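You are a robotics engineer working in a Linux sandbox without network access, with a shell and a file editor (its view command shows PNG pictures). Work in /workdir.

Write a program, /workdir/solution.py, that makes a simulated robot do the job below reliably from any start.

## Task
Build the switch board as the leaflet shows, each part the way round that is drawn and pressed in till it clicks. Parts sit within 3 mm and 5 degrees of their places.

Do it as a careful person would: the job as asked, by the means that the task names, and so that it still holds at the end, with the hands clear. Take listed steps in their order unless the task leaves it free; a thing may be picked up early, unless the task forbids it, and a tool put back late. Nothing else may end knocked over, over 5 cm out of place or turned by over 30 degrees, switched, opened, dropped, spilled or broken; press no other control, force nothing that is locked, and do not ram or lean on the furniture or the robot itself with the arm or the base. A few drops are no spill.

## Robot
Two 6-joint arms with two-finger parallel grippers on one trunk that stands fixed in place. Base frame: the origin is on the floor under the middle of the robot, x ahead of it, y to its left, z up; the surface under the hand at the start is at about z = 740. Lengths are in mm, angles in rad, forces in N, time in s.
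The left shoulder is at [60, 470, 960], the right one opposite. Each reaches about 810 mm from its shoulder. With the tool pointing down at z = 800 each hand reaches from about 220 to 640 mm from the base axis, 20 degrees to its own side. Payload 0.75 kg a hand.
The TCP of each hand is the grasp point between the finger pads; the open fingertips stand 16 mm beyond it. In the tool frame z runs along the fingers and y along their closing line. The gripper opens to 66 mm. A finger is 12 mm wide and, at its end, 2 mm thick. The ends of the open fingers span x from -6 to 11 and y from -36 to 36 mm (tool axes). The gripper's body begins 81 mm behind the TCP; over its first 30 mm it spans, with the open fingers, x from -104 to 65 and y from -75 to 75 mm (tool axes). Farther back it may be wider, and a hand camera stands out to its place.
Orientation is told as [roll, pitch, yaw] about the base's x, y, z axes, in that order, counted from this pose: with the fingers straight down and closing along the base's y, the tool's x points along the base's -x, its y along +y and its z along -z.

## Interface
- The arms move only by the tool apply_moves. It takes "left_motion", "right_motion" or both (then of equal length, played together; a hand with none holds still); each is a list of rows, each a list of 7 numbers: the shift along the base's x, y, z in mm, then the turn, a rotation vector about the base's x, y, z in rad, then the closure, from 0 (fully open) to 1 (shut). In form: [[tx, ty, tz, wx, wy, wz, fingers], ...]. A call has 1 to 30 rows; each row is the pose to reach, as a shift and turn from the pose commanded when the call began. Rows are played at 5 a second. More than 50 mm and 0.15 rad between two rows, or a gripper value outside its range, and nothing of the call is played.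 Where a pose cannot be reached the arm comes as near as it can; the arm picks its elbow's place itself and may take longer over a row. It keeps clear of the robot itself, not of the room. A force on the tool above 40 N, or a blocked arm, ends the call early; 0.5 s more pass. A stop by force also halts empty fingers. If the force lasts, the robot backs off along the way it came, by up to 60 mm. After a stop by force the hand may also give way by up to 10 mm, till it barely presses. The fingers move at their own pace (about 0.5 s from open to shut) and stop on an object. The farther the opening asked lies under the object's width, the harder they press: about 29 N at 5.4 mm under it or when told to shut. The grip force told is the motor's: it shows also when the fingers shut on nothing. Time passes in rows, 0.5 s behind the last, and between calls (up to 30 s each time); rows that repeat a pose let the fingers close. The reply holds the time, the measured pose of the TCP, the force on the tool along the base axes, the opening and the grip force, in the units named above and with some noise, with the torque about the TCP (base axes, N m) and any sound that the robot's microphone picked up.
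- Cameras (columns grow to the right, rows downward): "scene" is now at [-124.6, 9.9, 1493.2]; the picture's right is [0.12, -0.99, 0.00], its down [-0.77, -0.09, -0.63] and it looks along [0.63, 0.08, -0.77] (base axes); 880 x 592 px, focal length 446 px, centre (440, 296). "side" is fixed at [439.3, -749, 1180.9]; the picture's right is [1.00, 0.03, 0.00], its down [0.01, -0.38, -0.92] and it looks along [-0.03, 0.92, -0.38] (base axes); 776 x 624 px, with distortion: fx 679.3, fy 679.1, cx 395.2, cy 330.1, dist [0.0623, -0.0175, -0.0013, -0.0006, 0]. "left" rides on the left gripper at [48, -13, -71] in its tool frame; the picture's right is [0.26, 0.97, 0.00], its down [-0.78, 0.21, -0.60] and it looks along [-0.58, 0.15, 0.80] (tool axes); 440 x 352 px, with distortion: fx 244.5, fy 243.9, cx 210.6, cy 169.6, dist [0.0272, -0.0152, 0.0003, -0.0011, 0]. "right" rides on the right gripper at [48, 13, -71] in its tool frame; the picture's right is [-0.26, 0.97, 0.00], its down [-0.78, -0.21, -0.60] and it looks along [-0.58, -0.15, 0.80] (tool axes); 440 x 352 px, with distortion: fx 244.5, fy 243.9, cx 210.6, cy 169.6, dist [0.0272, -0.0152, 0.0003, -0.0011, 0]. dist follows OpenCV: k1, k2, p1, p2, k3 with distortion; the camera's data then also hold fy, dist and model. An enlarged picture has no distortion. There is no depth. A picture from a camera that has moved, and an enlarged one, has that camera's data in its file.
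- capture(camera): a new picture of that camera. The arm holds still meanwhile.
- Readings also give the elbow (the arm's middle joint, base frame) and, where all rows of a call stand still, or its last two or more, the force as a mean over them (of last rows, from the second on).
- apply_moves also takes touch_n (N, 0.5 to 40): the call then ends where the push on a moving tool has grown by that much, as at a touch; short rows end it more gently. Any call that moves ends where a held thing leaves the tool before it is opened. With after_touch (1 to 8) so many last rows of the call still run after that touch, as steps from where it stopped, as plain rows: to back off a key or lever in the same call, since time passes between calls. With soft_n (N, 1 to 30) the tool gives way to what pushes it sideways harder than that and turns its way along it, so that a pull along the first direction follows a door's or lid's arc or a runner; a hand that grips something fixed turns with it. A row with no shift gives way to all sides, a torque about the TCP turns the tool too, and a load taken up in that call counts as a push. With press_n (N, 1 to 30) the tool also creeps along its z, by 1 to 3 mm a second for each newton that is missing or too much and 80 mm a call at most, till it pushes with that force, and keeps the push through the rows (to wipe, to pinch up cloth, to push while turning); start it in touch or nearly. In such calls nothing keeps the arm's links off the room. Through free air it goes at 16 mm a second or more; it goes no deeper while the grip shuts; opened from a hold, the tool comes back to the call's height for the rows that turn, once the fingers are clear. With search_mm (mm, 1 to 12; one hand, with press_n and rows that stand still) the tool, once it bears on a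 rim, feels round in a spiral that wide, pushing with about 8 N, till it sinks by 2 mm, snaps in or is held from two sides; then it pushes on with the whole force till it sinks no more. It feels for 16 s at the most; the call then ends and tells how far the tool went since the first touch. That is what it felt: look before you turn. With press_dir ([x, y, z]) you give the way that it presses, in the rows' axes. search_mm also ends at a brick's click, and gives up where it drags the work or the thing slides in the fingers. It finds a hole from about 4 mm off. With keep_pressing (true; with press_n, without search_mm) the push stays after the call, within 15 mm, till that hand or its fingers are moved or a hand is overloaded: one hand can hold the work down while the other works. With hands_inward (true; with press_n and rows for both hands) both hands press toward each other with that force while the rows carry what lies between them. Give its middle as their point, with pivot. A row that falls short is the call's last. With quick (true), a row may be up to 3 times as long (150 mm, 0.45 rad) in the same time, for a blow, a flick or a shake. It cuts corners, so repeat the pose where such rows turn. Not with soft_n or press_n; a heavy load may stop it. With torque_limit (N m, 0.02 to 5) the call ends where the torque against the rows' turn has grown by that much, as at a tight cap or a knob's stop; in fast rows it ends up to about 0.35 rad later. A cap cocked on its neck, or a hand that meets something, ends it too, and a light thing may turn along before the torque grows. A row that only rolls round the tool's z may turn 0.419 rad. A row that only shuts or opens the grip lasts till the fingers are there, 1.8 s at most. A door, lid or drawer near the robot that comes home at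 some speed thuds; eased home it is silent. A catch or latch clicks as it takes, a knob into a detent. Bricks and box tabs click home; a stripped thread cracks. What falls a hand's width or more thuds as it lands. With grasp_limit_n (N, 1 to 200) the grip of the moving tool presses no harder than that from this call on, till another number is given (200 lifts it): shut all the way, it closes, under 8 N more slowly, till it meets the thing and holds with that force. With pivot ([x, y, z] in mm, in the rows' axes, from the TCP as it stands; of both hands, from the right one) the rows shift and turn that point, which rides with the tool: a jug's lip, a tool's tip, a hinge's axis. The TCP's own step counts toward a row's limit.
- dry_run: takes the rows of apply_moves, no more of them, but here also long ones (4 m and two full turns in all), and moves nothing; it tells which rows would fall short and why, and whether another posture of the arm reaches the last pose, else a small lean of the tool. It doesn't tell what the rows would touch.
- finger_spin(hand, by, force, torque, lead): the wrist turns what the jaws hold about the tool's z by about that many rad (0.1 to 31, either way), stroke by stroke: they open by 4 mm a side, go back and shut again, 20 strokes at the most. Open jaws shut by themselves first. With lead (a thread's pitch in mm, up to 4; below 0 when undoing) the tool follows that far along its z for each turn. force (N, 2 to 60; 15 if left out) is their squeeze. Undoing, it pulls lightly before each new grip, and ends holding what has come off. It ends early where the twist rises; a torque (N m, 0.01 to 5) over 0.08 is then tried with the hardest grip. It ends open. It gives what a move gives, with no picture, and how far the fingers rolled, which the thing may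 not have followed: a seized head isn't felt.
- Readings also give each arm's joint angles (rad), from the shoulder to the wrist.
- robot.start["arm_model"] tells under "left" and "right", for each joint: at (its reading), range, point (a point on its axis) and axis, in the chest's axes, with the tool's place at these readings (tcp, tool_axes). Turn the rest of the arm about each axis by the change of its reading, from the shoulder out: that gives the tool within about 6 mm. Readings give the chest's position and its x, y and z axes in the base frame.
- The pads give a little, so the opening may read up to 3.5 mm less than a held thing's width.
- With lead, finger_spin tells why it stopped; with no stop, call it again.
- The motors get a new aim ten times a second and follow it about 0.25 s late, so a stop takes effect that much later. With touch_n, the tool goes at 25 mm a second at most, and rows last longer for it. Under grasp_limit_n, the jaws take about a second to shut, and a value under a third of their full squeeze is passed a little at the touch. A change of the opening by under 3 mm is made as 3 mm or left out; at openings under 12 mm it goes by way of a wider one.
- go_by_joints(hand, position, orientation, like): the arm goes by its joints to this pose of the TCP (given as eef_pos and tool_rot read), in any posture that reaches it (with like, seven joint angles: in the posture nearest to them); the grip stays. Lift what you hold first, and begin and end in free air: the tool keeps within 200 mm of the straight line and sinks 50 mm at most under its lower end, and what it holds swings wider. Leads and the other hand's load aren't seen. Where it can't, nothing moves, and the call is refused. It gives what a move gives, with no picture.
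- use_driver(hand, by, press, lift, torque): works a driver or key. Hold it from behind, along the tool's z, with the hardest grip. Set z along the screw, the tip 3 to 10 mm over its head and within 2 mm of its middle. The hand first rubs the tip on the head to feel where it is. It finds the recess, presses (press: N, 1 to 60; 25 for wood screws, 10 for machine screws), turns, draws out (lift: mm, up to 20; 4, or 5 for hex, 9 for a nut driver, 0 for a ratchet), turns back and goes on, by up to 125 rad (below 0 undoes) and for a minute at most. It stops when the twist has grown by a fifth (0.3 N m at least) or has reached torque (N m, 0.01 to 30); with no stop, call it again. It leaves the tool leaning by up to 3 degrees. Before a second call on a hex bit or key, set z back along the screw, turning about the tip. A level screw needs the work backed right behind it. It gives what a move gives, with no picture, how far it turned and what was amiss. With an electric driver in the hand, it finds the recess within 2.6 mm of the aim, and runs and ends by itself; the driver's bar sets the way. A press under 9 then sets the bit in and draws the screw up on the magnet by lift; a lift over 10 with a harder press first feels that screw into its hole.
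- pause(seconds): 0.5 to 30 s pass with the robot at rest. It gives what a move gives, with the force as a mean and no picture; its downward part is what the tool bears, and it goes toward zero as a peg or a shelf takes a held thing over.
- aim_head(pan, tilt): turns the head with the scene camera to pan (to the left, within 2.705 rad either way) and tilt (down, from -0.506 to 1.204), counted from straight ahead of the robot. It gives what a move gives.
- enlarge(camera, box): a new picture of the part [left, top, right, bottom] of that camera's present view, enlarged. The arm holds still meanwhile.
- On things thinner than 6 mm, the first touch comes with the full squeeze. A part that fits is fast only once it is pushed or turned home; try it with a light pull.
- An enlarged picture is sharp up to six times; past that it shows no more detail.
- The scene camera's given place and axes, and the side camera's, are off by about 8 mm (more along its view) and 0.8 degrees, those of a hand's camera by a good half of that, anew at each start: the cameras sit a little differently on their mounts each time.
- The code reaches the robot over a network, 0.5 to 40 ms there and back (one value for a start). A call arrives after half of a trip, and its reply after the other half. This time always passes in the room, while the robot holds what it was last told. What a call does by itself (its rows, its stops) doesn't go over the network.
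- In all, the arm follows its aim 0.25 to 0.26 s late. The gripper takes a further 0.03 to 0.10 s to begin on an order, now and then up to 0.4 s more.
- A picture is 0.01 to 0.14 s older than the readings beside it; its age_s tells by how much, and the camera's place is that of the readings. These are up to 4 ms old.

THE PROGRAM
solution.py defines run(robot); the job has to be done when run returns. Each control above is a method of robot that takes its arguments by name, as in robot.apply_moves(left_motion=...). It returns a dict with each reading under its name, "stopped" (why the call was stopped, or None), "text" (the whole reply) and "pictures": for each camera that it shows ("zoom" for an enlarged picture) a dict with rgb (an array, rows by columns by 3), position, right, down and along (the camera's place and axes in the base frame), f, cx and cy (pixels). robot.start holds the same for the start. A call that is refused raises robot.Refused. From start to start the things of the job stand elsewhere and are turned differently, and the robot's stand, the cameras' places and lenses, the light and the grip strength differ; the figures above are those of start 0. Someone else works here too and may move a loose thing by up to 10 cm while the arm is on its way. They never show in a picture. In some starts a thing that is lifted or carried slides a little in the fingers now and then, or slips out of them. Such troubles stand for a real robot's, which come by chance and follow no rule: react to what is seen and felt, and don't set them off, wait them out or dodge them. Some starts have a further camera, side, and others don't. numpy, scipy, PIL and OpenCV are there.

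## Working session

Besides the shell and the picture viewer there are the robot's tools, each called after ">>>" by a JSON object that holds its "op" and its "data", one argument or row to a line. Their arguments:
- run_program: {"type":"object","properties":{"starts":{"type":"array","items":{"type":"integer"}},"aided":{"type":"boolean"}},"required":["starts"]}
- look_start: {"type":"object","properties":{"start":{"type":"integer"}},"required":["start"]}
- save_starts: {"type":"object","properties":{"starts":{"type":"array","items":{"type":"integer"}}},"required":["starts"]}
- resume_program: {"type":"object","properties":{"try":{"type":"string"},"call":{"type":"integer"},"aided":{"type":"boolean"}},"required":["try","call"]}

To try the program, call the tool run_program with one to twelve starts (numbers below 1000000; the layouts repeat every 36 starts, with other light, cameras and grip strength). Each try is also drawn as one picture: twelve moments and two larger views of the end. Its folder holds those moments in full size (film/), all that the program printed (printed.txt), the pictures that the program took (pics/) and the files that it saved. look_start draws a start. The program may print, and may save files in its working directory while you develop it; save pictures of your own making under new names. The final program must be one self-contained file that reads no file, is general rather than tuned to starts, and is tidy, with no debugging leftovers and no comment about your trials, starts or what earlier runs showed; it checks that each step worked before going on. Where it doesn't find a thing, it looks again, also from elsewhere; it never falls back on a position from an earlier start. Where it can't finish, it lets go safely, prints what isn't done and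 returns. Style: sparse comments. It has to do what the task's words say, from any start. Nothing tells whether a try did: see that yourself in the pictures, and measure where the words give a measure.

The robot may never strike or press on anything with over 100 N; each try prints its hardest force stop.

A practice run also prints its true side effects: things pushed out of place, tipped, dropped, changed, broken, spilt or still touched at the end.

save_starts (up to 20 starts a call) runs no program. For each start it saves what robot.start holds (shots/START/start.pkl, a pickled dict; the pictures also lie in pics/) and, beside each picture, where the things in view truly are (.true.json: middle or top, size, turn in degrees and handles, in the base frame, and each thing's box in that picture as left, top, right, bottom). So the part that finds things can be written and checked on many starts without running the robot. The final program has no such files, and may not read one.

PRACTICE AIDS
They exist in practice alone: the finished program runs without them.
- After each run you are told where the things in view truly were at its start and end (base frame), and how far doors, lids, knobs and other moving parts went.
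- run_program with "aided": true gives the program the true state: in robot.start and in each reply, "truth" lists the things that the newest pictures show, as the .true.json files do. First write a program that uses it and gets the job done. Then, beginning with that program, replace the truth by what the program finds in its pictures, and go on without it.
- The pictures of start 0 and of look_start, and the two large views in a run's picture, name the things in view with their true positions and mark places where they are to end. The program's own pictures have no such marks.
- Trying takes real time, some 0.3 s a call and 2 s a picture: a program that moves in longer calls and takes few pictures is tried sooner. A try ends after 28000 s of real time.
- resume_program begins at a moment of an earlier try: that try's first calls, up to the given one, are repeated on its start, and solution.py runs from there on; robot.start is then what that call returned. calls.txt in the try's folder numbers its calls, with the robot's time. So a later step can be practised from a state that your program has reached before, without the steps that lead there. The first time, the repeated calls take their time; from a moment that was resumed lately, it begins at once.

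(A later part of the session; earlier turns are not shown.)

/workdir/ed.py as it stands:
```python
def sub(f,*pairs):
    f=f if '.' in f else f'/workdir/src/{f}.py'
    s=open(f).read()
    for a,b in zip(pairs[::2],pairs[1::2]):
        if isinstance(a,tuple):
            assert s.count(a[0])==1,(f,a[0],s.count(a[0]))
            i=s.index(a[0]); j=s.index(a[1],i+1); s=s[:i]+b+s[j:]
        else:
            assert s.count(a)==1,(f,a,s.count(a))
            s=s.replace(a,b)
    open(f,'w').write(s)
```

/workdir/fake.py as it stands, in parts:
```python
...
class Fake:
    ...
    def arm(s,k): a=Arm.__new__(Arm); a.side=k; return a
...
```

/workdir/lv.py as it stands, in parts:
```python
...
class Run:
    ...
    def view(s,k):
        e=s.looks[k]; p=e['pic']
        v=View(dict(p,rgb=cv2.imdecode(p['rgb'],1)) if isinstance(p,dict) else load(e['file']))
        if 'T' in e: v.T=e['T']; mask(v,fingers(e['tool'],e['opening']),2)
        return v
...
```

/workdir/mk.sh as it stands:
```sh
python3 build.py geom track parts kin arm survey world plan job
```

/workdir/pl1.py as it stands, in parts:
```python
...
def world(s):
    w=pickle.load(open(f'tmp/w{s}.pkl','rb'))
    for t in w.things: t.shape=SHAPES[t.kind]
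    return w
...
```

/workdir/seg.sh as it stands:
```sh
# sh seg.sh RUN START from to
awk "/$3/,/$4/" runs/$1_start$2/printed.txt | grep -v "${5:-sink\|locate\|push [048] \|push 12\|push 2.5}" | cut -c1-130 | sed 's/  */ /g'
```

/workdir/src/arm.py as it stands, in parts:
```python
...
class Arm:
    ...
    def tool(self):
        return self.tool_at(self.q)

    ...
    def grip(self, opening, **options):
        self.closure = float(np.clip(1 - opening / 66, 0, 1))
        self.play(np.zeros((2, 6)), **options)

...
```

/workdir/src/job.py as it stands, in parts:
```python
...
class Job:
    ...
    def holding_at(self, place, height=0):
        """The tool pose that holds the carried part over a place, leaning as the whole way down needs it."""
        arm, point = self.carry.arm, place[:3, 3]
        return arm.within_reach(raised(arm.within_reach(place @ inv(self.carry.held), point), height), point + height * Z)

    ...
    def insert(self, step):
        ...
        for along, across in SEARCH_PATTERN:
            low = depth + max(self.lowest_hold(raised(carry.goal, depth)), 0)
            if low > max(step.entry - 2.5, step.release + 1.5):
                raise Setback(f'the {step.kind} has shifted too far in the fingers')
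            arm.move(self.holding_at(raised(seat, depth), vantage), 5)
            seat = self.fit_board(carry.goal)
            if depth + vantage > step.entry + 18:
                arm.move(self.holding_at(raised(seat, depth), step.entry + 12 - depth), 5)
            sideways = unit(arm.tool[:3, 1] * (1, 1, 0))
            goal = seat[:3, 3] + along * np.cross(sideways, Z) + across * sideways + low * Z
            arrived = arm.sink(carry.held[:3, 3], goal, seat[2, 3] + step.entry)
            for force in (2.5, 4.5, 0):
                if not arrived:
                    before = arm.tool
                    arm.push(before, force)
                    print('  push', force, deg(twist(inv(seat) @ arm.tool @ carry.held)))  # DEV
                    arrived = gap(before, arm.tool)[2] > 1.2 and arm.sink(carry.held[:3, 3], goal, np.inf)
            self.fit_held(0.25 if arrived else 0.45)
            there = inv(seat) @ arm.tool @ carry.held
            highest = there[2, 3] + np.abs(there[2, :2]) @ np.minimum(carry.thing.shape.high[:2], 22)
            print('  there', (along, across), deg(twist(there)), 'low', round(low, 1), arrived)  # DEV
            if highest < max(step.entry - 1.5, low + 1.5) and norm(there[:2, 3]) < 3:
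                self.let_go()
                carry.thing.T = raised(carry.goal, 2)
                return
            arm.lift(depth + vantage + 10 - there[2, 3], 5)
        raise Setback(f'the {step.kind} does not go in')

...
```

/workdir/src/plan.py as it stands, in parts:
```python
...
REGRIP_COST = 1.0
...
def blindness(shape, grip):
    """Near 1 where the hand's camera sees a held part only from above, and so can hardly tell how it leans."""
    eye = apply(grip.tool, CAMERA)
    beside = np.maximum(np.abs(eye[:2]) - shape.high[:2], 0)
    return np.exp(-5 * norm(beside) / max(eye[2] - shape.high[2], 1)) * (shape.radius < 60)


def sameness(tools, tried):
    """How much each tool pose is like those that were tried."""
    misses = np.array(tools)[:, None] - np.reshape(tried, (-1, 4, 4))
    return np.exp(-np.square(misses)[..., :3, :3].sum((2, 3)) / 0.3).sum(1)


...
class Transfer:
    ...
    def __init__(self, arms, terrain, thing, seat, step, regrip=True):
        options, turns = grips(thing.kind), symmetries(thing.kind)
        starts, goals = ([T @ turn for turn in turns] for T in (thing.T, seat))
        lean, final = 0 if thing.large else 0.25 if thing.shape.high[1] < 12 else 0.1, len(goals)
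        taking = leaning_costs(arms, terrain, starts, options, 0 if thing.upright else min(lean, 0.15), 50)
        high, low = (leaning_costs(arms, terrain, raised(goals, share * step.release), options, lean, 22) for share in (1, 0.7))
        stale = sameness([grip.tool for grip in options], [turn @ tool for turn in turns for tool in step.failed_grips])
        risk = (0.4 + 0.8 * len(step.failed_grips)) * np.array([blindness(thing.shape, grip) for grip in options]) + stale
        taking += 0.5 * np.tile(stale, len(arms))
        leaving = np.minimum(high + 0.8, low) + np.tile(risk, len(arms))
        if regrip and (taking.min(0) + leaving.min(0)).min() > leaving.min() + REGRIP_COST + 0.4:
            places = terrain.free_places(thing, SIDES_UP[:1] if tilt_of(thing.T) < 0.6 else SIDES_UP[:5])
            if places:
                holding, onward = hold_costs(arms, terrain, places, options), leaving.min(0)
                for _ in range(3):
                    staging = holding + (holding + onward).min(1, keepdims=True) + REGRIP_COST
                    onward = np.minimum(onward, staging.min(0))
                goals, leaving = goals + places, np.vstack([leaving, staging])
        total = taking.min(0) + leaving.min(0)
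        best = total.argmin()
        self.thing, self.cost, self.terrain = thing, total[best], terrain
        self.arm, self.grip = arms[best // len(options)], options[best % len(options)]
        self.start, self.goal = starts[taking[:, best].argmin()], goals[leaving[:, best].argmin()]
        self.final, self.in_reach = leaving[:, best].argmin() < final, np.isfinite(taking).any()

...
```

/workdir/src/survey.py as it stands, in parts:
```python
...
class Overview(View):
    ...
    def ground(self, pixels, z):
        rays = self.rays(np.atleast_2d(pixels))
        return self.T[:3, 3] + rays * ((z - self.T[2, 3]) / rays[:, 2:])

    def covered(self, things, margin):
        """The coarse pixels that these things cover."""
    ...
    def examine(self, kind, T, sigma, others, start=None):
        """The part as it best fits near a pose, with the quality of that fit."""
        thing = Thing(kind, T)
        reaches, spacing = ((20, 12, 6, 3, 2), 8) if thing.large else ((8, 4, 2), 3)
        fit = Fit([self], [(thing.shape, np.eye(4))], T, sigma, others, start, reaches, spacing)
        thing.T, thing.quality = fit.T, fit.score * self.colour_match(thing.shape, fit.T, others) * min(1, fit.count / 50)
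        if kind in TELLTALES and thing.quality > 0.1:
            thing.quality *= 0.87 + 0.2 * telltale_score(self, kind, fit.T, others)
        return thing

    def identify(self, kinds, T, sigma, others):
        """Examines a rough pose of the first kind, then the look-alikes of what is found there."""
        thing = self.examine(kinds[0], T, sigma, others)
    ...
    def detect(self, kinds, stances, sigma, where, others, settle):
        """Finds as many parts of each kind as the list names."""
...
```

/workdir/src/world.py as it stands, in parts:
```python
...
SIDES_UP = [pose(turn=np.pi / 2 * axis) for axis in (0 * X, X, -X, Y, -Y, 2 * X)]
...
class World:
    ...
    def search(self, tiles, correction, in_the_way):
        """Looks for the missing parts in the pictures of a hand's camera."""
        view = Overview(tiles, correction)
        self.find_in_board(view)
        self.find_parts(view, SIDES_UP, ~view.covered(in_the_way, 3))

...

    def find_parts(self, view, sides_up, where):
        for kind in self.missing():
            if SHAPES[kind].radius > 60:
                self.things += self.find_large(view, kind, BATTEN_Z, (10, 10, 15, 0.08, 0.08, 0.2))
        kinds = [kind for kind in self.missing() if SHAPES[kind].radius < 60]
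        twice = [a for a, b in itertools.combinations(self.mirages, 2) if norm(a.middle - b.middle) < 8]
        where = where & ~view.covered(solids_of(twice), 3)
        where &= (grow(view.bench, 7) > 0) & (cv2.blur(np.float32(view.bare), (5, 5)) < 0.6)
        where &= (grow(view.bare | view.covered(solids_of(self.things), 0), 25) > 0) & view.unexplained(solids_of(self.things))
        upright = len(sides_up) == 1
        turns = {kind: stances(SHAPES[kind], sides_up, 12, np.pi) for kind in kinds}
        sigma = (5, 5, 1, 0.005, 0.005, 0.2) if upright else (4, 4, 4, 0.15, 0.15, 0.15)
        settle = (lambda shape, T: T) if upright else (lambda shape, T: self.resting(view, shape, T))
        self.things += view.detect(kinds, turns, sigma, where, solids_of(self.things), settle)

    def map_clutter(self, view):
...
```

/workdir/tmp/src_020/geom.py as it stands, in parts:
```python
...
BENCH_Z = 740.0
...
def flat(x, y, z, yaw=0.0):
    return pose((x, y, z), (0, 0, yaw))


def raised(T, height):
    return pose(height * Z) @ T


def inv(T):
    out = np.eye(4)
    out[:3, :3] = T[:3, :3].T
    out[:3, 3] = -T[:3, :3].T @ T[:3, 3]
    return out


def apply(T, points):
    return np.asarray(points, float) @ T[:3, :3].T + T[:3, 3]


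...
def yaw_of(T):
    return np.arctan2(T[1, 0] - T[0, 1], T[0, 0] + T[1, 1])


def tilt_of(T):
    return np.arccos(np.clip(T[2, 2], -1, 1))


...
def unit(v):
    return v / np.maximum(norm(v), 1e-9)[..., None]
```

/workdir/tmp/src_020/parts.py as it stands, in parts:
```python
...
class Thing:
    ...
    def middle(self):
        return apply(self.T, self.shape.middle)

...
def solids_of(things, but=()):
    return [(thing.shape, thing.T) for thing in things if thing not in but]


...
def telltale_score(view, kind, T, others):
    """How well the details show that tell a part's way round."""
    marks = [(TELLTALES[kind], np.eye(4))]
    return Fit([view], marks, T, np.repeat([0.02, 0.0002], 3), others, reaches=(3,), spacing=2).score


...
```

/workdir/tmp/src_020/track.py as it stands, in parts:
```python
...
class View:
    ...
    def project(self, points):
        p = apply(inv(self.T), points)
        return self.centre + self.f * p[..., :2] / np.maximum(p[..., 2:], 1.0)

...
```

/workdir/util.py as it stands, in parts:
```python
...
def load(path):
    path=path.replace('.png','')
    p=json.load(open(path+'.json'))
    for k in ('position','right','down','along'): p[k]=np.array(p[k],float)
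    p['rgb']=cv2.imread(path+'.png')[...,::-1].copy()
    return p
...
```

```bash
cd /workdir && python3 brief.py 020 10 14 2>&1 | cut -c1-260 | head -70; sh seg.sh 020 10 'STEP earth' 'STEP frame' | head -60
```

```text
== 10
83 neutral link R w50~ t-15 s106,58 stage
126 neutral link L w50~ t30 s102,7 !SETBACK the neutral link has shifted too far in the fingers
188 neutral link L w50~ t30 s105,10 !SETBACK the neutral link has shifted too far in the fingers
247 neutral link L w50~ t30 s106,10 (held 0.4 [2.3, -0.0, 2.3, 1.3, 3.4, -0.0]) |z2.1 P40 snap18
324 earth link L w51~ t-44 s35,0 !SETBACK the earth link is not where it was
354 earth link R w50~ t-30 s64,50 stage
403 earth link L w51~ t-44 s141,1 (held 0.39 [0.6, -0.2, 1.0, 1.5, 4.0, 0.3]) |z3.1 P44 snap18
492 frame L w11~ t0 s76,75 stage
539 frame L w18~ t40 s81,40 !SETBACK the frame is not where it was
555 frame L w18~ t40 s93,40 |z2.1 P40 snap21
631 outlet L w44~ t30 s25,111 stage
670 outlet L w44~ t62 s53,5 |z6.1 P48 snap15
734 outlet R w44~ t-30 s152,46 stage
775 outlet L w44~ t48 s89,31 |z6.6 P40 snap15
848 regulator L w44~ t40 s104,35 |z6.1 P30 snap15
919 switch L w22~ t48 s233,19 |z9.8 P44 snap15
987 switch R w49~ t62 s140,4 !SETBACK stopped in row 13 (right hand): the held thing left the tool; the c
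1032 switch R w22~ t-30 s58,63 stage
1047 switch R w22~ t-30 s43,63 stage (held 0.57 [-2.0, 0.3, 1.2, -1.5, -3.3, 0.2])
1083 switch R w49~ t62 s123,5 (held 0.57 [3.1, 0.1, -2.7, 0.1, 0.5, -0.2]) |z16.7 !SETBACK the switch has shifted too far in the fingers thud, thud, thud
1153 switch L w22~ t0 s96,70 stage
1195 switch R w49~ t62 s48,5 (held 0.53 [3.0, -0.2, -2.6, 0.2, 1.0, -0.9]) (held 0.62 [-0.8, 0.7, 2.1, -1.0, 6.9, -1.7]) |z14.6 !SETBACK the switch has shifted too far in the fingers (held 0.51 [1.6, -0.1, -2.7, 0.4, -4.1, 0.2])
1287 switch R w49~ t62 s46,4 (held 0.53 [3.3, -0.4, -2.6, 0.8, 0.7, -0.7]) !SETBACK stopped in row 2 (right hand): the held thing left the tool; the co
1360 switch L w44~ t48 s173,49 |z8.7 P30 snap12
1440 switch L w44~ t30 s67,41 |z6.8 P30 snap15
1508 switch R w22~ t55 s53,24 |z17.5 |z17.9 |z17.2 |z6.9 P40 snap15
1654 switch L w44~ t15 s67,49 stage
1700 switch R w22~ t40 s60,44 |z13.4 P30 snap12
1777 fuse base R w49~ t55 s48,11 |z18. (held 0.52 [-1.3, 0.8, 2.9, 1.0, 0.8, -3.8]) |z9.7 P48
1861 fuse base R w50~ t62 s13,6 !SETBACK stopped in row 3 (right hand): the held thing left the tool; the co !SETBACK no grip takes the fuse base to its place
1909 neon L w22~ t-15 s128,66 stage !not done: ['switch', 'fuse base', 'neon', 'aerial outlet', 'bell push', 'fu
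== 14
83 neutral link R w14~ t15 s50,55 stage
122 neutral link L w50~ t30 s67,44 |z1.8 P30 snap18
193 earth link L w52~ t-40 s249,26 (held 0.35 [0.3, 0.0, 0.8, -0.5, 3.8, 0.0]) |z4.1 P40 snap15
271 frame L w11~ t-15 s36,41 stage
313 frame L w11~ t48 s59,20 |z1.9 P30
357 frame L w11~ t-48 s20,28 |z1.8 P40 P40 !SETBACK stopped in row 3 (left hand): the force on the tool passed its limi
464 frame L w18~ t-30 s36,50 |z2.3 P40 snap24
536 outlet R w44~ t-15 s109,53 stage
573 outlet L w44~ t55 s50,26 (held 0.56 [0.7, -0.0, 1.0, 0.6, 2.8, 0.1]) |z5.5 P44 snap15
647 outlet L w44~ t0 s83,126 stage !SETBACK the outlet is not where it was
662 outlet L w44~ t0 s114,126 stage (held 0.84 [-0.3, -0.0, 3.7, 0.3, 0.0, -0.1])
701 outlet L w44~ t40 s65,46 |z7.2 P40 snap15
774 regulator L w44~ t30 s111,51 |z7.3 P30 snap18
840 switch L w22~ t40 s113,27 |z8.3 P40 snap12
913 switch L w22~ t55 s78,15 (held 0.72 [-0.5, 0.1, -0.7, -0.5, -3.8, -0.0]) |z13.2 P48 snap12
990 switch L w22~ t15 s82,48 |z7.5 P15 snap15
1071 switch L w44~ t15 s109,42 |z7.8 P15 snap12
1141 switch R w22~ t15 s187,68 stage
1181 switch L w22~ t40 s72,49 (held 0.69 [1.8, 0.1, 1.5, -0.4, 3.7, -0.1]) |z7.7 P30 snap18
1262 switch R w22~ t-15 s64,49 stage
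1310 switch L w22~ t55 s81,31 |z7.5 P40 snap15
1387 fuse base L w22~ t15 s65,177 stage (held 0.77 [0.6, 0.0, 3.8, 0.0, -0.9, -0.0])
1427 fuse base L w50~ t55 s89,4 (held 0.82 [-0.1, 0.1, -0.2, -0.4, -2.7, -1.0]) |z9.4 P48 snap15
1502 neon L w49~ t55 s84,2 !SETBACK the fingers missed the neon
1534 neon L w49~ t55 s240,1 !SETBACK the fingers missed the neon
1568 neon L w22~ t-15 s194,119 stage
1607 neon L w49~ t55 s73,1 |z18. |z17.5 |z10.1 P55 snap12
1718 aerial outlet R w22~ t-15 s32,58 stage
1770 aerial outlet L w44~ t48 s90,23 |z7.4 P40 snap12
1850 bell push R w22~ t0 s134,58 stage
1895 bell push L w44~ t30 s59,44 |z7.9 P30 snap15 !not done: ['fuse carrier', 'knob', 'cover'] 0
STEP earth link [ 0. -45.]
CARRY earth link left cost 9.16 w 51 tilt -44 tip [-5. 2. 11.] spare 35,0 FINAL t 324.1
 fit earth link 0.0 [-0.6 0. 0. 0. 0. -0.3]
SETBACK the earth link is not where it was
survey: missing [] box [599. 21.]
CARRY earth link right cost 10.11 w 50 tilt -30 tip [ 0. 0. 11.] spare 64,50 stage [392. 52.] t 354.4
 fit earth link 0.63 [-0.7 0.4 -0.7 -0.2 0.3 1. ]
 at grip [-0.4 -0.2 0.4 0. -0. 0.4]
 opening 48.9 of 50.0
 held 0.58 [-0.4 -0.5 0.3 -0.1 -0.6 -0.1] open 48.9
 set down [-1.5 -0.1 0.1 0.2 -0.2 -0.1]
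CARRY earth link left cost 8.88 w 51 tilt -44 tip [-5. 2. 11.] spare 141,1 FINAL t 403.4
 fit earth link 0.5 [-0.5 0.6 -0.6 0.4 0.2 0.1]
 at grip [-0.5 1.4 -0.4 0.7 0.5 -0.4]
 opening 50.4 of 51.4
 held 0.56 [ 0.1 0.1 0.7 0.5 0.6 -0.4] open 50.4
 board 0.38 301 [-0.1 -0.3 -0.1 -0.1 0. 0. ]
 held 0.39 [ 0.6 -0.2 1. 1.5 4. 0.3] open 50.4
 there (0, 0) [-1. 0.3 3.1 0.7 3.5 0.4] low 3.5 True
 press right tilt 44 spare 28
 fit earth link 0.42 [ 0.1 -0.2 1. -0.1 0.1 0.3]
 push 15 [-1.5 -1.9 -1.1 -0.7 0.4 -0.4] [-4.3 -4.4 17.5]
 heard: snap
 push 18 [-2.1 -2.9 -2. -1.2 0.7 -0.5] [-3.4 -0.7 19.4]
STEP frame [0. 0.]
```

```bash
cd /workdir && export OMP_NUM_THREADS=1 OPENBLAS_NUM_THREADS=1; cat > an45.py <<'E'
import pickle,glob,sys,numpy as np
np.set_printoptions(precision=1,suppress=True,linewidth=200)
for f in sorted(glob.glob(f'runs/{sys.argv[1]}_start*/log.pkl')):
    L=pickle.load(open(f,'rb')); W=[e for e in L if e.get('note')=='world']
    for e in (W[0],W[-1]):
        print(f[5:16],len(W),np.array([T[2,3]-740 for k,T,fit in e['things'] if not fit]), np.array([np.degrees(np.arccos(min(T[2,2],1))) for k,T,fit in e['things'] if not fit]).max())
    R=[e for e in L if e.get('note')=='refit' and e['T'][2,3]<748]
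    print('   refit z',np.array([e['T'][2,3]-740 for e in R]))
E
python3 an45.py 020; cat bundle.py | head -40
```

```text
020_start10 10 [21.2 15.7 -1.  -1.2 -0.8 -1.2  0.1 -0.3 -0.9 -0.7 -0.6 -0.4 -0.3 -1.   0.6  0.4 -1.   1.1 -0.1] 3.6854118198122197
020_start10 10 [21.2 -2.3  1.  -0.9  7.8 -0.1 -3.2 21.6] 92.9894623751534
   refit z [-0.1 -0.4 -0.6 -0.6  0.6  0.5 -0.4 -0.1 -0.7 -0.5 -0.8 -0.9 -0.3  1.3 -0.3  0.7 -1.1 -0.4  0.4  1.2  0.4 -0.3 -0.5  0.1]
020_start14 5 [20.9 17.3 -0.9 -1.  -0.7 -1.3 -0.2 -0.5  0.3  0.3  0.  -0.9 -0.8 -1.1  0.5  0.2 -1.   1.  -0.3] 0.5674936895511734
020_start14 5 [21.  -1.7 -0.6  4.5 -1.2 -1.9] 1.2929860946360694
   refit z [ 0.7 -0.2  0.7 -0.  -1.2 -0.8  0.9 -1.3 -0.8  0.2 -0.5  0.7  1.3  0.6 -0.4  0.  -0.4 -0.5 -0.6 -0.9 -0.1 -0.9 -0.7 -1.1 -0.5 -0.  -0.3]
020_start22 6 [20.8 17.7 -0.5 -0.3 -0.5 -1.2 -0.5  0.1 -0.5  0.1 -0.4 -0.6 -0.3 -0.9  0.6  0.1 -1.6  1.2 -0.1] 4.961468612344725
020_start22 6 [20.7 -1.7  1.6 -0.8 -1.2  4.5  0.7] 3.0552756962021967
   refit z [ 0.9  0.3  0.6 -0.7  0.8 -0.1  0.   0.6  1.2  0.5  0.1  1.3 -0.   0.3 -0.7 -0.8 -1.  -1.4 -0.9 -1.2  0.8]
020_start31 3 [21.1 17.9 -0.9 -0.9 -0.3 -1.3 -0.7 -0.3 -0.1 -1.2 -0.3 -0.5 -0.5 -0.9  0.7  0.  -1.3  1.4 -0.5] 0.48651759757935714
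020_start31 3 [21.1  0.8 -1.  39.8  3.3 -1.2 -1.8] 1.0335673597373904
   refit z [-0.3 -0.5  0.2 -0.7 -0.8 -1.  -0.6  0.  -0.4 -0.7 -0.7 -0.1 -1.7 -0.3 -0.4 -0.8 -0.9 -0.7 -0.8  0.4 -0.3 -1.5  1.1]
020_start32 2 [21.2 17.7 -0.9 -1.1 -0.8 -1.6 -0.3 -0.8 -0.5 -0.8 -0.6 -0.8 -0.7 -0.6  0.8  0.6 -0.9  1.3 -0.5] 0.44872931204923916
020_start32 2 [21.3] 0.07115124908090731
   refit z [ 0.7 -0.6 -0.4 -0.7 -0.9 -0.4 -1.  -1.  -0.5  0.2  0.1  0.3 -0.8  1.2  0.9 -0.5 -0.4 -0.9  0.3 -0.5 -1.6 -0.7  1.4]
020_start33 2 [21.7 18.   0.1 -0.  -0.  -0.9 -0.  -0.5  0.3  0.6 -0.4  0.8 -0.  -0.7  0.3 -0.  -1.3  0.8 -0.3] 0.6678607584103359
020_start33 2 [21.7 70.4] 0.9052844719607162
   refit z [ 1.1 -1.  -0.1  0.2 -0.  -0.2 -0.2 -0.3 -0.2  1.   0.2 -0.1  0.2 -0.8 -0.7 -0.6 -0.7  0.  -1.3 -0.6  1.2]
020_start34 1 [21.4 13.9 -0.7 -1.  -0.6 -1.2 -0.1 -0.3 -0.5 -0.3 -1.1  0.1  0.  -0.9  0.9  0.4 -0.8  1.4 -0.1] 2.3583599296001805
020_start34 1 [21.4 13.9 -0.7 -1.  -0.6 -1.2 -0.1 -0.3 -0.5 -0.3 -1.1  0.1  0.  -0.9  0.9  0.4 -0.8  1.4 -0.1] 2.3583599296001805
   refit z [ 0.9 -0.4  0.8 -0.5 -0.6 -0.6 -0.2 -0.5 -0.8 -0.5 -0.2  0.5  0.6  0.1  0.4 -0.2 -0.7 -0.5 -0.9 -0.8  0.1 -0.1 -0.8  1.8]
020_start35 5 [21.1 18.  -0.8 -0.9 -0.8 -1.5 -0.2 -0.7 -0.7  0.  -0.2  0.1 -0.1 -0.7  0.5  0.1 -0.9  0.6 -0.6] 0.5324036777724889
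020_start35 5 [21.1 -2.5  1.3  3.3  1.6  1.2 -0.5 -0.4  2.7 -2.   0.9] 1.6921225240576812
   refit z [ 0.   0.2 -0.1  0.8 -0.2 -0.4  1.   0.8 -0.3  1.9  0.3  0.6  0.9  0.4  0.2  0.  -2.2  1.3 -2.3 -0.2  2.9]
import sys; sys.path.insert(0,'src')
from util import load,truth,montage
from track import *
from scipy.optimize import least_squares
import pickle
np.set_printoptions(precision=2,suppress=True,linewidth=200)
def draw(view,things,others=(),scale=1,col=(255,0,255),img=None):
    im=cv2.resize(view.rgb.astype(np.uint8),None,fx=scale,fy=scale,interpolation=cv2.INTER_CUBIC) if img is None else img
    o=Outline(view,things,others,spacing=5/scale)
    for p in o.pixels: cv2.circle(im,tuple((((p+.5)*scale-.5)*16).round().astype(int)),10,col,-1,cv2.LINE_AA,4)
    return im
def bundle(views,objs,P,free,rounds=(8,5,3,2,2),sig=None):
    """views: list of (View, fn(P)->cam correction); objs: list of (fn(P)->solids, fn(P)->pose)"""
    P0=dict(P)
    for reach in rounds:
        shapes=[(Shape(*f(P)),g(P)) for f,g in objs]; obs=[]
        for vi,(v,c) in enumerate(views):
            v.T=v.told@c(P)
            for k,(s,T) in enumerate(shapes):
                if not v.shows(v.project(apply(T,s.corners))).any(): continue
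                o=Outline(v,[(s,T)],shapes[:k]+shapes[k+1:],spacing=8)
                if len(o.points)<5: continue
                off,w=o.find(reach*max(1,v.f/2500)); w=w*np.exp(-.5*(off/(reach*.7*max(1,v.f/2500)))**2); j=w.argmax(1); i=np.arange(len(j)); off=off[i,j]; w=w[i,j]
                L=apply(inv(T),o.points); a,b=s.edges[:,0],s.edges[:,1]
                t=np.clip(((L[:,None]-a)*(b-a)).sum(-1)/((b-a)**2).sum(-1),0,1); e=norm(a+t[...,None]*(b-a)-L[:,None]).argmin(1); t=t[i,e]
                ia=norm(a[e][:,None]-s.corners).argmin(1); ib=norm(b[e][:,None]-s.corners).argmin(1)
                obs.append((vi,k,ia,ib,t[:,None],o.pixels+off[:,None]*o.across,o.across,np.sqrt(w)*min(1,2500/v.f)))
        def res(x):
            Q=dict(P); Q.update(zip(free,x)); C=[apply(g(Q),np.vstack([c for _,c in f(Q)])) for f,g in objs]
            for v,c in views: v.T=v.told@c(Q)
            r=[((views[vi][0].project(C[k][ia]*(1-t)+C[k][ib]*t)-px)*n).sum(1)*w for vi,k,ia,ib,t,px,n,w in obs]
            return np.concatenate(r+[np.array([(Q[k]-P0[k])/(sig or {}).get(k,3) for k in free])])
        x=np.array([P[k] for k in free],float)
        for it in range(3):
            r=res(x); J=np.array([(res(x+1e-4*e)-r)/1e-4 for e in np.eye(len(x))]).T if it==0 else J
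            W=1/(1+(r/(reach*.3))**2); W[-len(x):]=1; x=x-np.linalg.solve((J.T*W)@J,(J.T*W)@r)
        P.update(zip(free,x)); print(reach,len(r),np.median(np.abs(res(x))))
    return [(Shape(*f(P)),g(P)) for f,g in objs]
```

```bash
cd /workdir && export OMP_NUM_THREADS=1 OPENBLAS_NUM_THREADS=1; cat > e1.py <<'E'
from ed import sub
sub('plan',"lean, final = 0 if thing.large else 0.25 if thing.shape.high[1] < 12 else 0.1, len(goals)","lean, final = 0 if thing.large else 0.25, len(goals)")
sub('survey',"""            thing.quality *= 0.87 + 0.2 * telltale_score(self, kind, fit.T, others)
""","""            thing.quality *= 0.87 + 0.2 * telltale_score(self, kind, fit.T, others)
        if not thing.large and tilt_of(fit.T) < 0.12 and abs(fit.T[2, 3] - BENCH_Z) < 6:
            top = apply(fit.T, thing.shape.high[2] * Z)
            thing.T = flat(*self.ground(self.project(top), BENCH_Z + thing.shape.high[2])[0, :2], BENCH_Z, yaw_of(fit.T))
""")
sub('world',"self.find_parts(view, SIDES_UP, ~view.covered(in_the_way, 3))","self.find_parts(view, SIDES_UP, ~view.covered(in_the_way, 3), 0.3)",
 "def find_parts(self, view, sides_up, where):","def find_parts(self, view, sides_up, where, least=0):",
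 "        self.things += view.detect(kinds, turns, sigma, where, solids_of(self.things), settle)\n",
 """        found = view.detect(kinds, turns, sigma, where, solids_of(self.things), settle)
        if not upright: print('  found', [(t.kind, round(t.quality, 2), t.middle.round().tolist(), round(np.degrees(tilt_of(t.T)))) for t in found])  # DEV
        self.things += [thing for thing in found if thing.quality > least]
""")
sub('job',"""            sideways = unit(arm.tool[:3, 1] * (1, 1, 0))
""","""            sideways = unit(arm.tool[:3, 1] * (1, 1, 0))
            meant = inv(seat) @ self.holding_at(raised(seat, depth)) @ carry.held
""",
"np.abs(there[2, :2]) @ np.minimum","np.abs(there - meant)[2, :2] @ np.minimum")
E
python3 e1.py; sh mk.sh; (timeout 550 python3 fake.py 22 s > tmp/f22.txt 2>&1 &) ; timeout 550 python3 fake.py 10 s > tmp/f10.txt 2>&1; grep -n "no way\|CARRY\|SETBACK\|around\|lies\|found\|HIT\|not done\|Error" tmp/f10.txt | cut -c1-150| head -30;  grep -n "no way\|CARRY\|SETBACK\|around\|lies\|found\|HIT\|not done\|Error" tmp/f22.txt | cut -c1-150| head -30
```

```text
11:CARRY neutral link right cost 5.52 w 14 tilt 0 tip 0 [0. 0. 8.] spare 155,104 stage [300. -40.] t 45.5
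19:CARRY neutral link left cost 4.51 w 14 tilt 30 tip -0.09 [ -0. -16.  11.] spare 80,6 FINAL t 75.1
43:CARRY earth link left cost 10.63 w 51 tilt -44 tip 0 [-5.  2. 11.] spare 24,-5 FINAL t 132.8
48:SETBACK the fingers missed the earth link
49:  found [('earth link', np.float64(0.72), [441.0, -107.0, 751.0], 0)]
51:CARRY earth link right cost 12.62 w 14 tilt 0 tip 0 [0. 0. 8.] spare 71,161 stage [ 292. -100.] t 153.2
59:CARRY earth link left cost 12.11 w 51 tilt -44 tip 0 [-5.  2. 11.] spare 60,-5 FINAL t 181.3
64:SETBACK the fingers missed the earth link
65:  found []
67:CARRY earth link right cost 13.97 w 14 tilt 0 tip 0 [0. 0. 8.] spare 161,161 stage [ 292. -100.] t 207.3
75:CARRY earth link left cost 13.95 w 51 tilt -44 tip 0 [ 5. -2. 11.] spare 60,-5 FINAL t 233.4
80:SETBACK the fingers missed the earth link
81:  found []
83:CARRY earth link right cost 15.33 w 14 tilt 0 tip 0 [0. 0. 8.] spare 160,161 stage [ 292. -100.] t 259.4
91:CARRY earth link right cost 15.33 w 14 tilt 0 tip 0 [0. 0. 8.] spare 161,161 stage [ 292. -100.] t 285.5
99:CARRY earth link right cost 15.33 w 14 tilt 0 tip 0 [0. 0. 8.] spare 161,161 stage [ 292. -100.] t 307.4
107:CARRY earth link right cost 15.34 w 14 tilt 0 tip 0 [0. 0. 8.] spare 161,161 stage [ 292. -100.] t 329.3
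115:CARRY earth link right cost 15.34 w 14 tilt 0 tip 0 [0. 0. 8.] spare 161,161 stage [ 292. -100.] t 350.8
123:CARRY earth link right cost 15.34 w 14 tilt 0 tip 0 [0. 0. 8.] spare 161,161 stage [ 292. -100.] t 372.7
131:CARRY earth link right cost 15.34 w 14 tilt 0 tip 0 [0. 0. 8.] spare 162,162 stage [ 292. -100.] t 394.2
139:CARRY earth link right cost 15.34 w 14 tilt 0 tip 0 [0. 0. 8.] spare 162,162 stage [ 292. -100.] t 415.7
147:CARRY earth link right cost 15.34 w 14 tilt 0 tip 0 [0. 0. 8.] spare 162,162 stage [ 292. -100.] t 437.2
155:CARRY earth link right cost 15.34 w 14 tilt 0 tip 0 [0. 0. 8.] spare 162,162 stage [ 292. -100.] t 458.7
163:CARRY earth link right cost 15.34 w 14 tilt 0 tip 0 [0. 0. 8.] spare 162,162 stage [ 292. -100.] t 480.2
171:CARRY earth link right cost 15.34 w 14 tilt 0 tip 0 [0. 0. 8.] spare 162,162 stage [ 292. -100.] t 501.7
179:CARRY earth link right cost 15.34 w 14 tilt 0 tip 0 [0. 0. 8.] spare 162,162 stage [ 292. -100.] t 523.2
187:CARRY earth link right cost 15.34 w 14 tilt 0 tip 0 [0. 0. 8.] spare 162,162 stage [ 292. -100.] t 544.7
195:CARRY earth link right cost 15.34 w 14 tilt 0 tip 0 [0. 0. 8.] spare 162,162 stage [ 292. -100.] t 566.2
203:CARRY earth link right cost 15.34 w 14 tilt 0 tip 0 [0. 0. 8.] spare 162,162 stage [ 292. -100.] t 587.7
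211:CARRY earth link right cost 15.34 w 14 tilt 0 tip 0 [0. 0. 8.] spare 162,162 stage [ 292. -100.] t 609.2
11:  found []
12:around left 380 420 missing ['neutral link']
13:  found []
14:around left 300 200 missing ['neutral link']
15:  found []
16:around left 460 180 missing ['neutral link']
17:  found []
18:around left 580 220 missing ['neutral link']
19:  found []
20:around left 560 420 missing ['neutral link']
21:  found [('neutral link', np.float64(0.57), [300.0, -383.0, 751.0], 0)]
22:around right 380 420 missing []
23:CARRY neutral link right cost 2.21 w 14 tilt -15 tip 0 [ 0.  0. 10.] spare 322,108 stage [276. -98.] t 85.2
31:CARRY neutral link left cost 1.13 w 14 tilt 40 tip 0 [ 0.  0. 12.] spare 71,13 FINAL t 111.1
37:!!! HIT neutral link -5.1 insert
38:SETBACK dropped
39:!!! HIT neutral link -5.1 insert
40:  found []
42:CARRY neutral link left cost 2.10 w 50 tilt 30 tip 0 [ 0.  0. 11.] spare 29,13 FINAL t 144.7
43: lies [436.7 -47.  838.8   3.1   1.1 170. ]
68:CARRY frame left cost 1.72 w 11 tilt 0 tip 0 [0. 0. 2.] spare 54,56 stage [606. 490.] t 192.6
77:CARRY frame left cost 0.70 w 11 tilt -44 tip 0 [ 0. 45.  6.] spare 77,29 FINAL t 220.1
102:CARRY regulator left cost 0.28 w 44 tilt 40 tip 0 [ 0.  0. 24.] spare 187,34 FINAL t 261.9
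109:!!! HIT regulator -5.4 insert
110:SETBACK dropped
111:!!! HIT regulator -5.4 insert
112:  found []
114:CARRY regulator right cost 0.23 w 44 tilt 40 tip 0 [ 0.  0. 24.] spare 50,46 FINAL t 291.9
115: lies [ 494.    20.4  828.6  -12.9   11.  -167.2]
144:CARRY switch left cost 0.20 w 22 tilt 30 tip 0 [ 0.  0. 24.] spare 35,56 FINAL t 339.2
```

```bash
cd /workdir && export OMP_NUM_THREADS=1 OPENBLAS_NUM_THREADS=1; cat > e1.py <<'E'
from ed import sub
sub('plan',("        stale = sameness([grip.tool","        if regrip and"),
"""        failed = [turn @ tool for turn in turns for tool in step.failed_grips]
        stale = np.tile(sameness([grip.tool for grip in options], failed), len(arms))
        blind = np.tile([blindness(thing.shape, grip) for grip in options], len(arms))
        taking += stale / 2
        leaving = np.minimum(high + 0.8, low) + stale + (0.4 + 0.8 * len(step.failed_grips)) * blind
""","staging = holding + (holding + onward).min(1, keepdims=True) + REGRIP_COST","staging = holding + (holding + stale / 2 + onward).min(1, keepdims=True) + REGRIP_COST")
E
python3 e1.py; sh mk.sh; python3 - <<'E'
from pl1 import *
for s in range(36):
    try: w=world(s); print(s,(w.things[0].T[:2,3]-w.offset).round(),end='; ')
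    except Exception as e: pass
E
```

```text
0 [554. 141.]; 1 [504. 140.]; 2 [554. -11.]; 3 [504. -11.]; 4 [554. -11.]; 5 [504.  39.]; 6 [554.  91.]; 7 [ 504. -259.]; 8 [555. 191.]; 9 [504. 142.]; 10 [604.  39.]; 11 [504. 140.]; 12 [555.  43.]; 13 [604.  40.]; 14 [604.  88.]; 15 [504. 189.]; 16 [502.  88.]; 17 [504.  89.]; 18 [554. 140.]; 19 [504. 141.]; 20 [554. -10.]; 21 [554.  -9.]; 22 [554. -10.]; 23 [554. 190.]; 24 [603. 138.]; 25 [503.  88.]; 26 [554. 190.]; 27 [504.  40.]; 28 [554. -10.]; 29 [555.  41.]; 30 [604.  92.]; 
```

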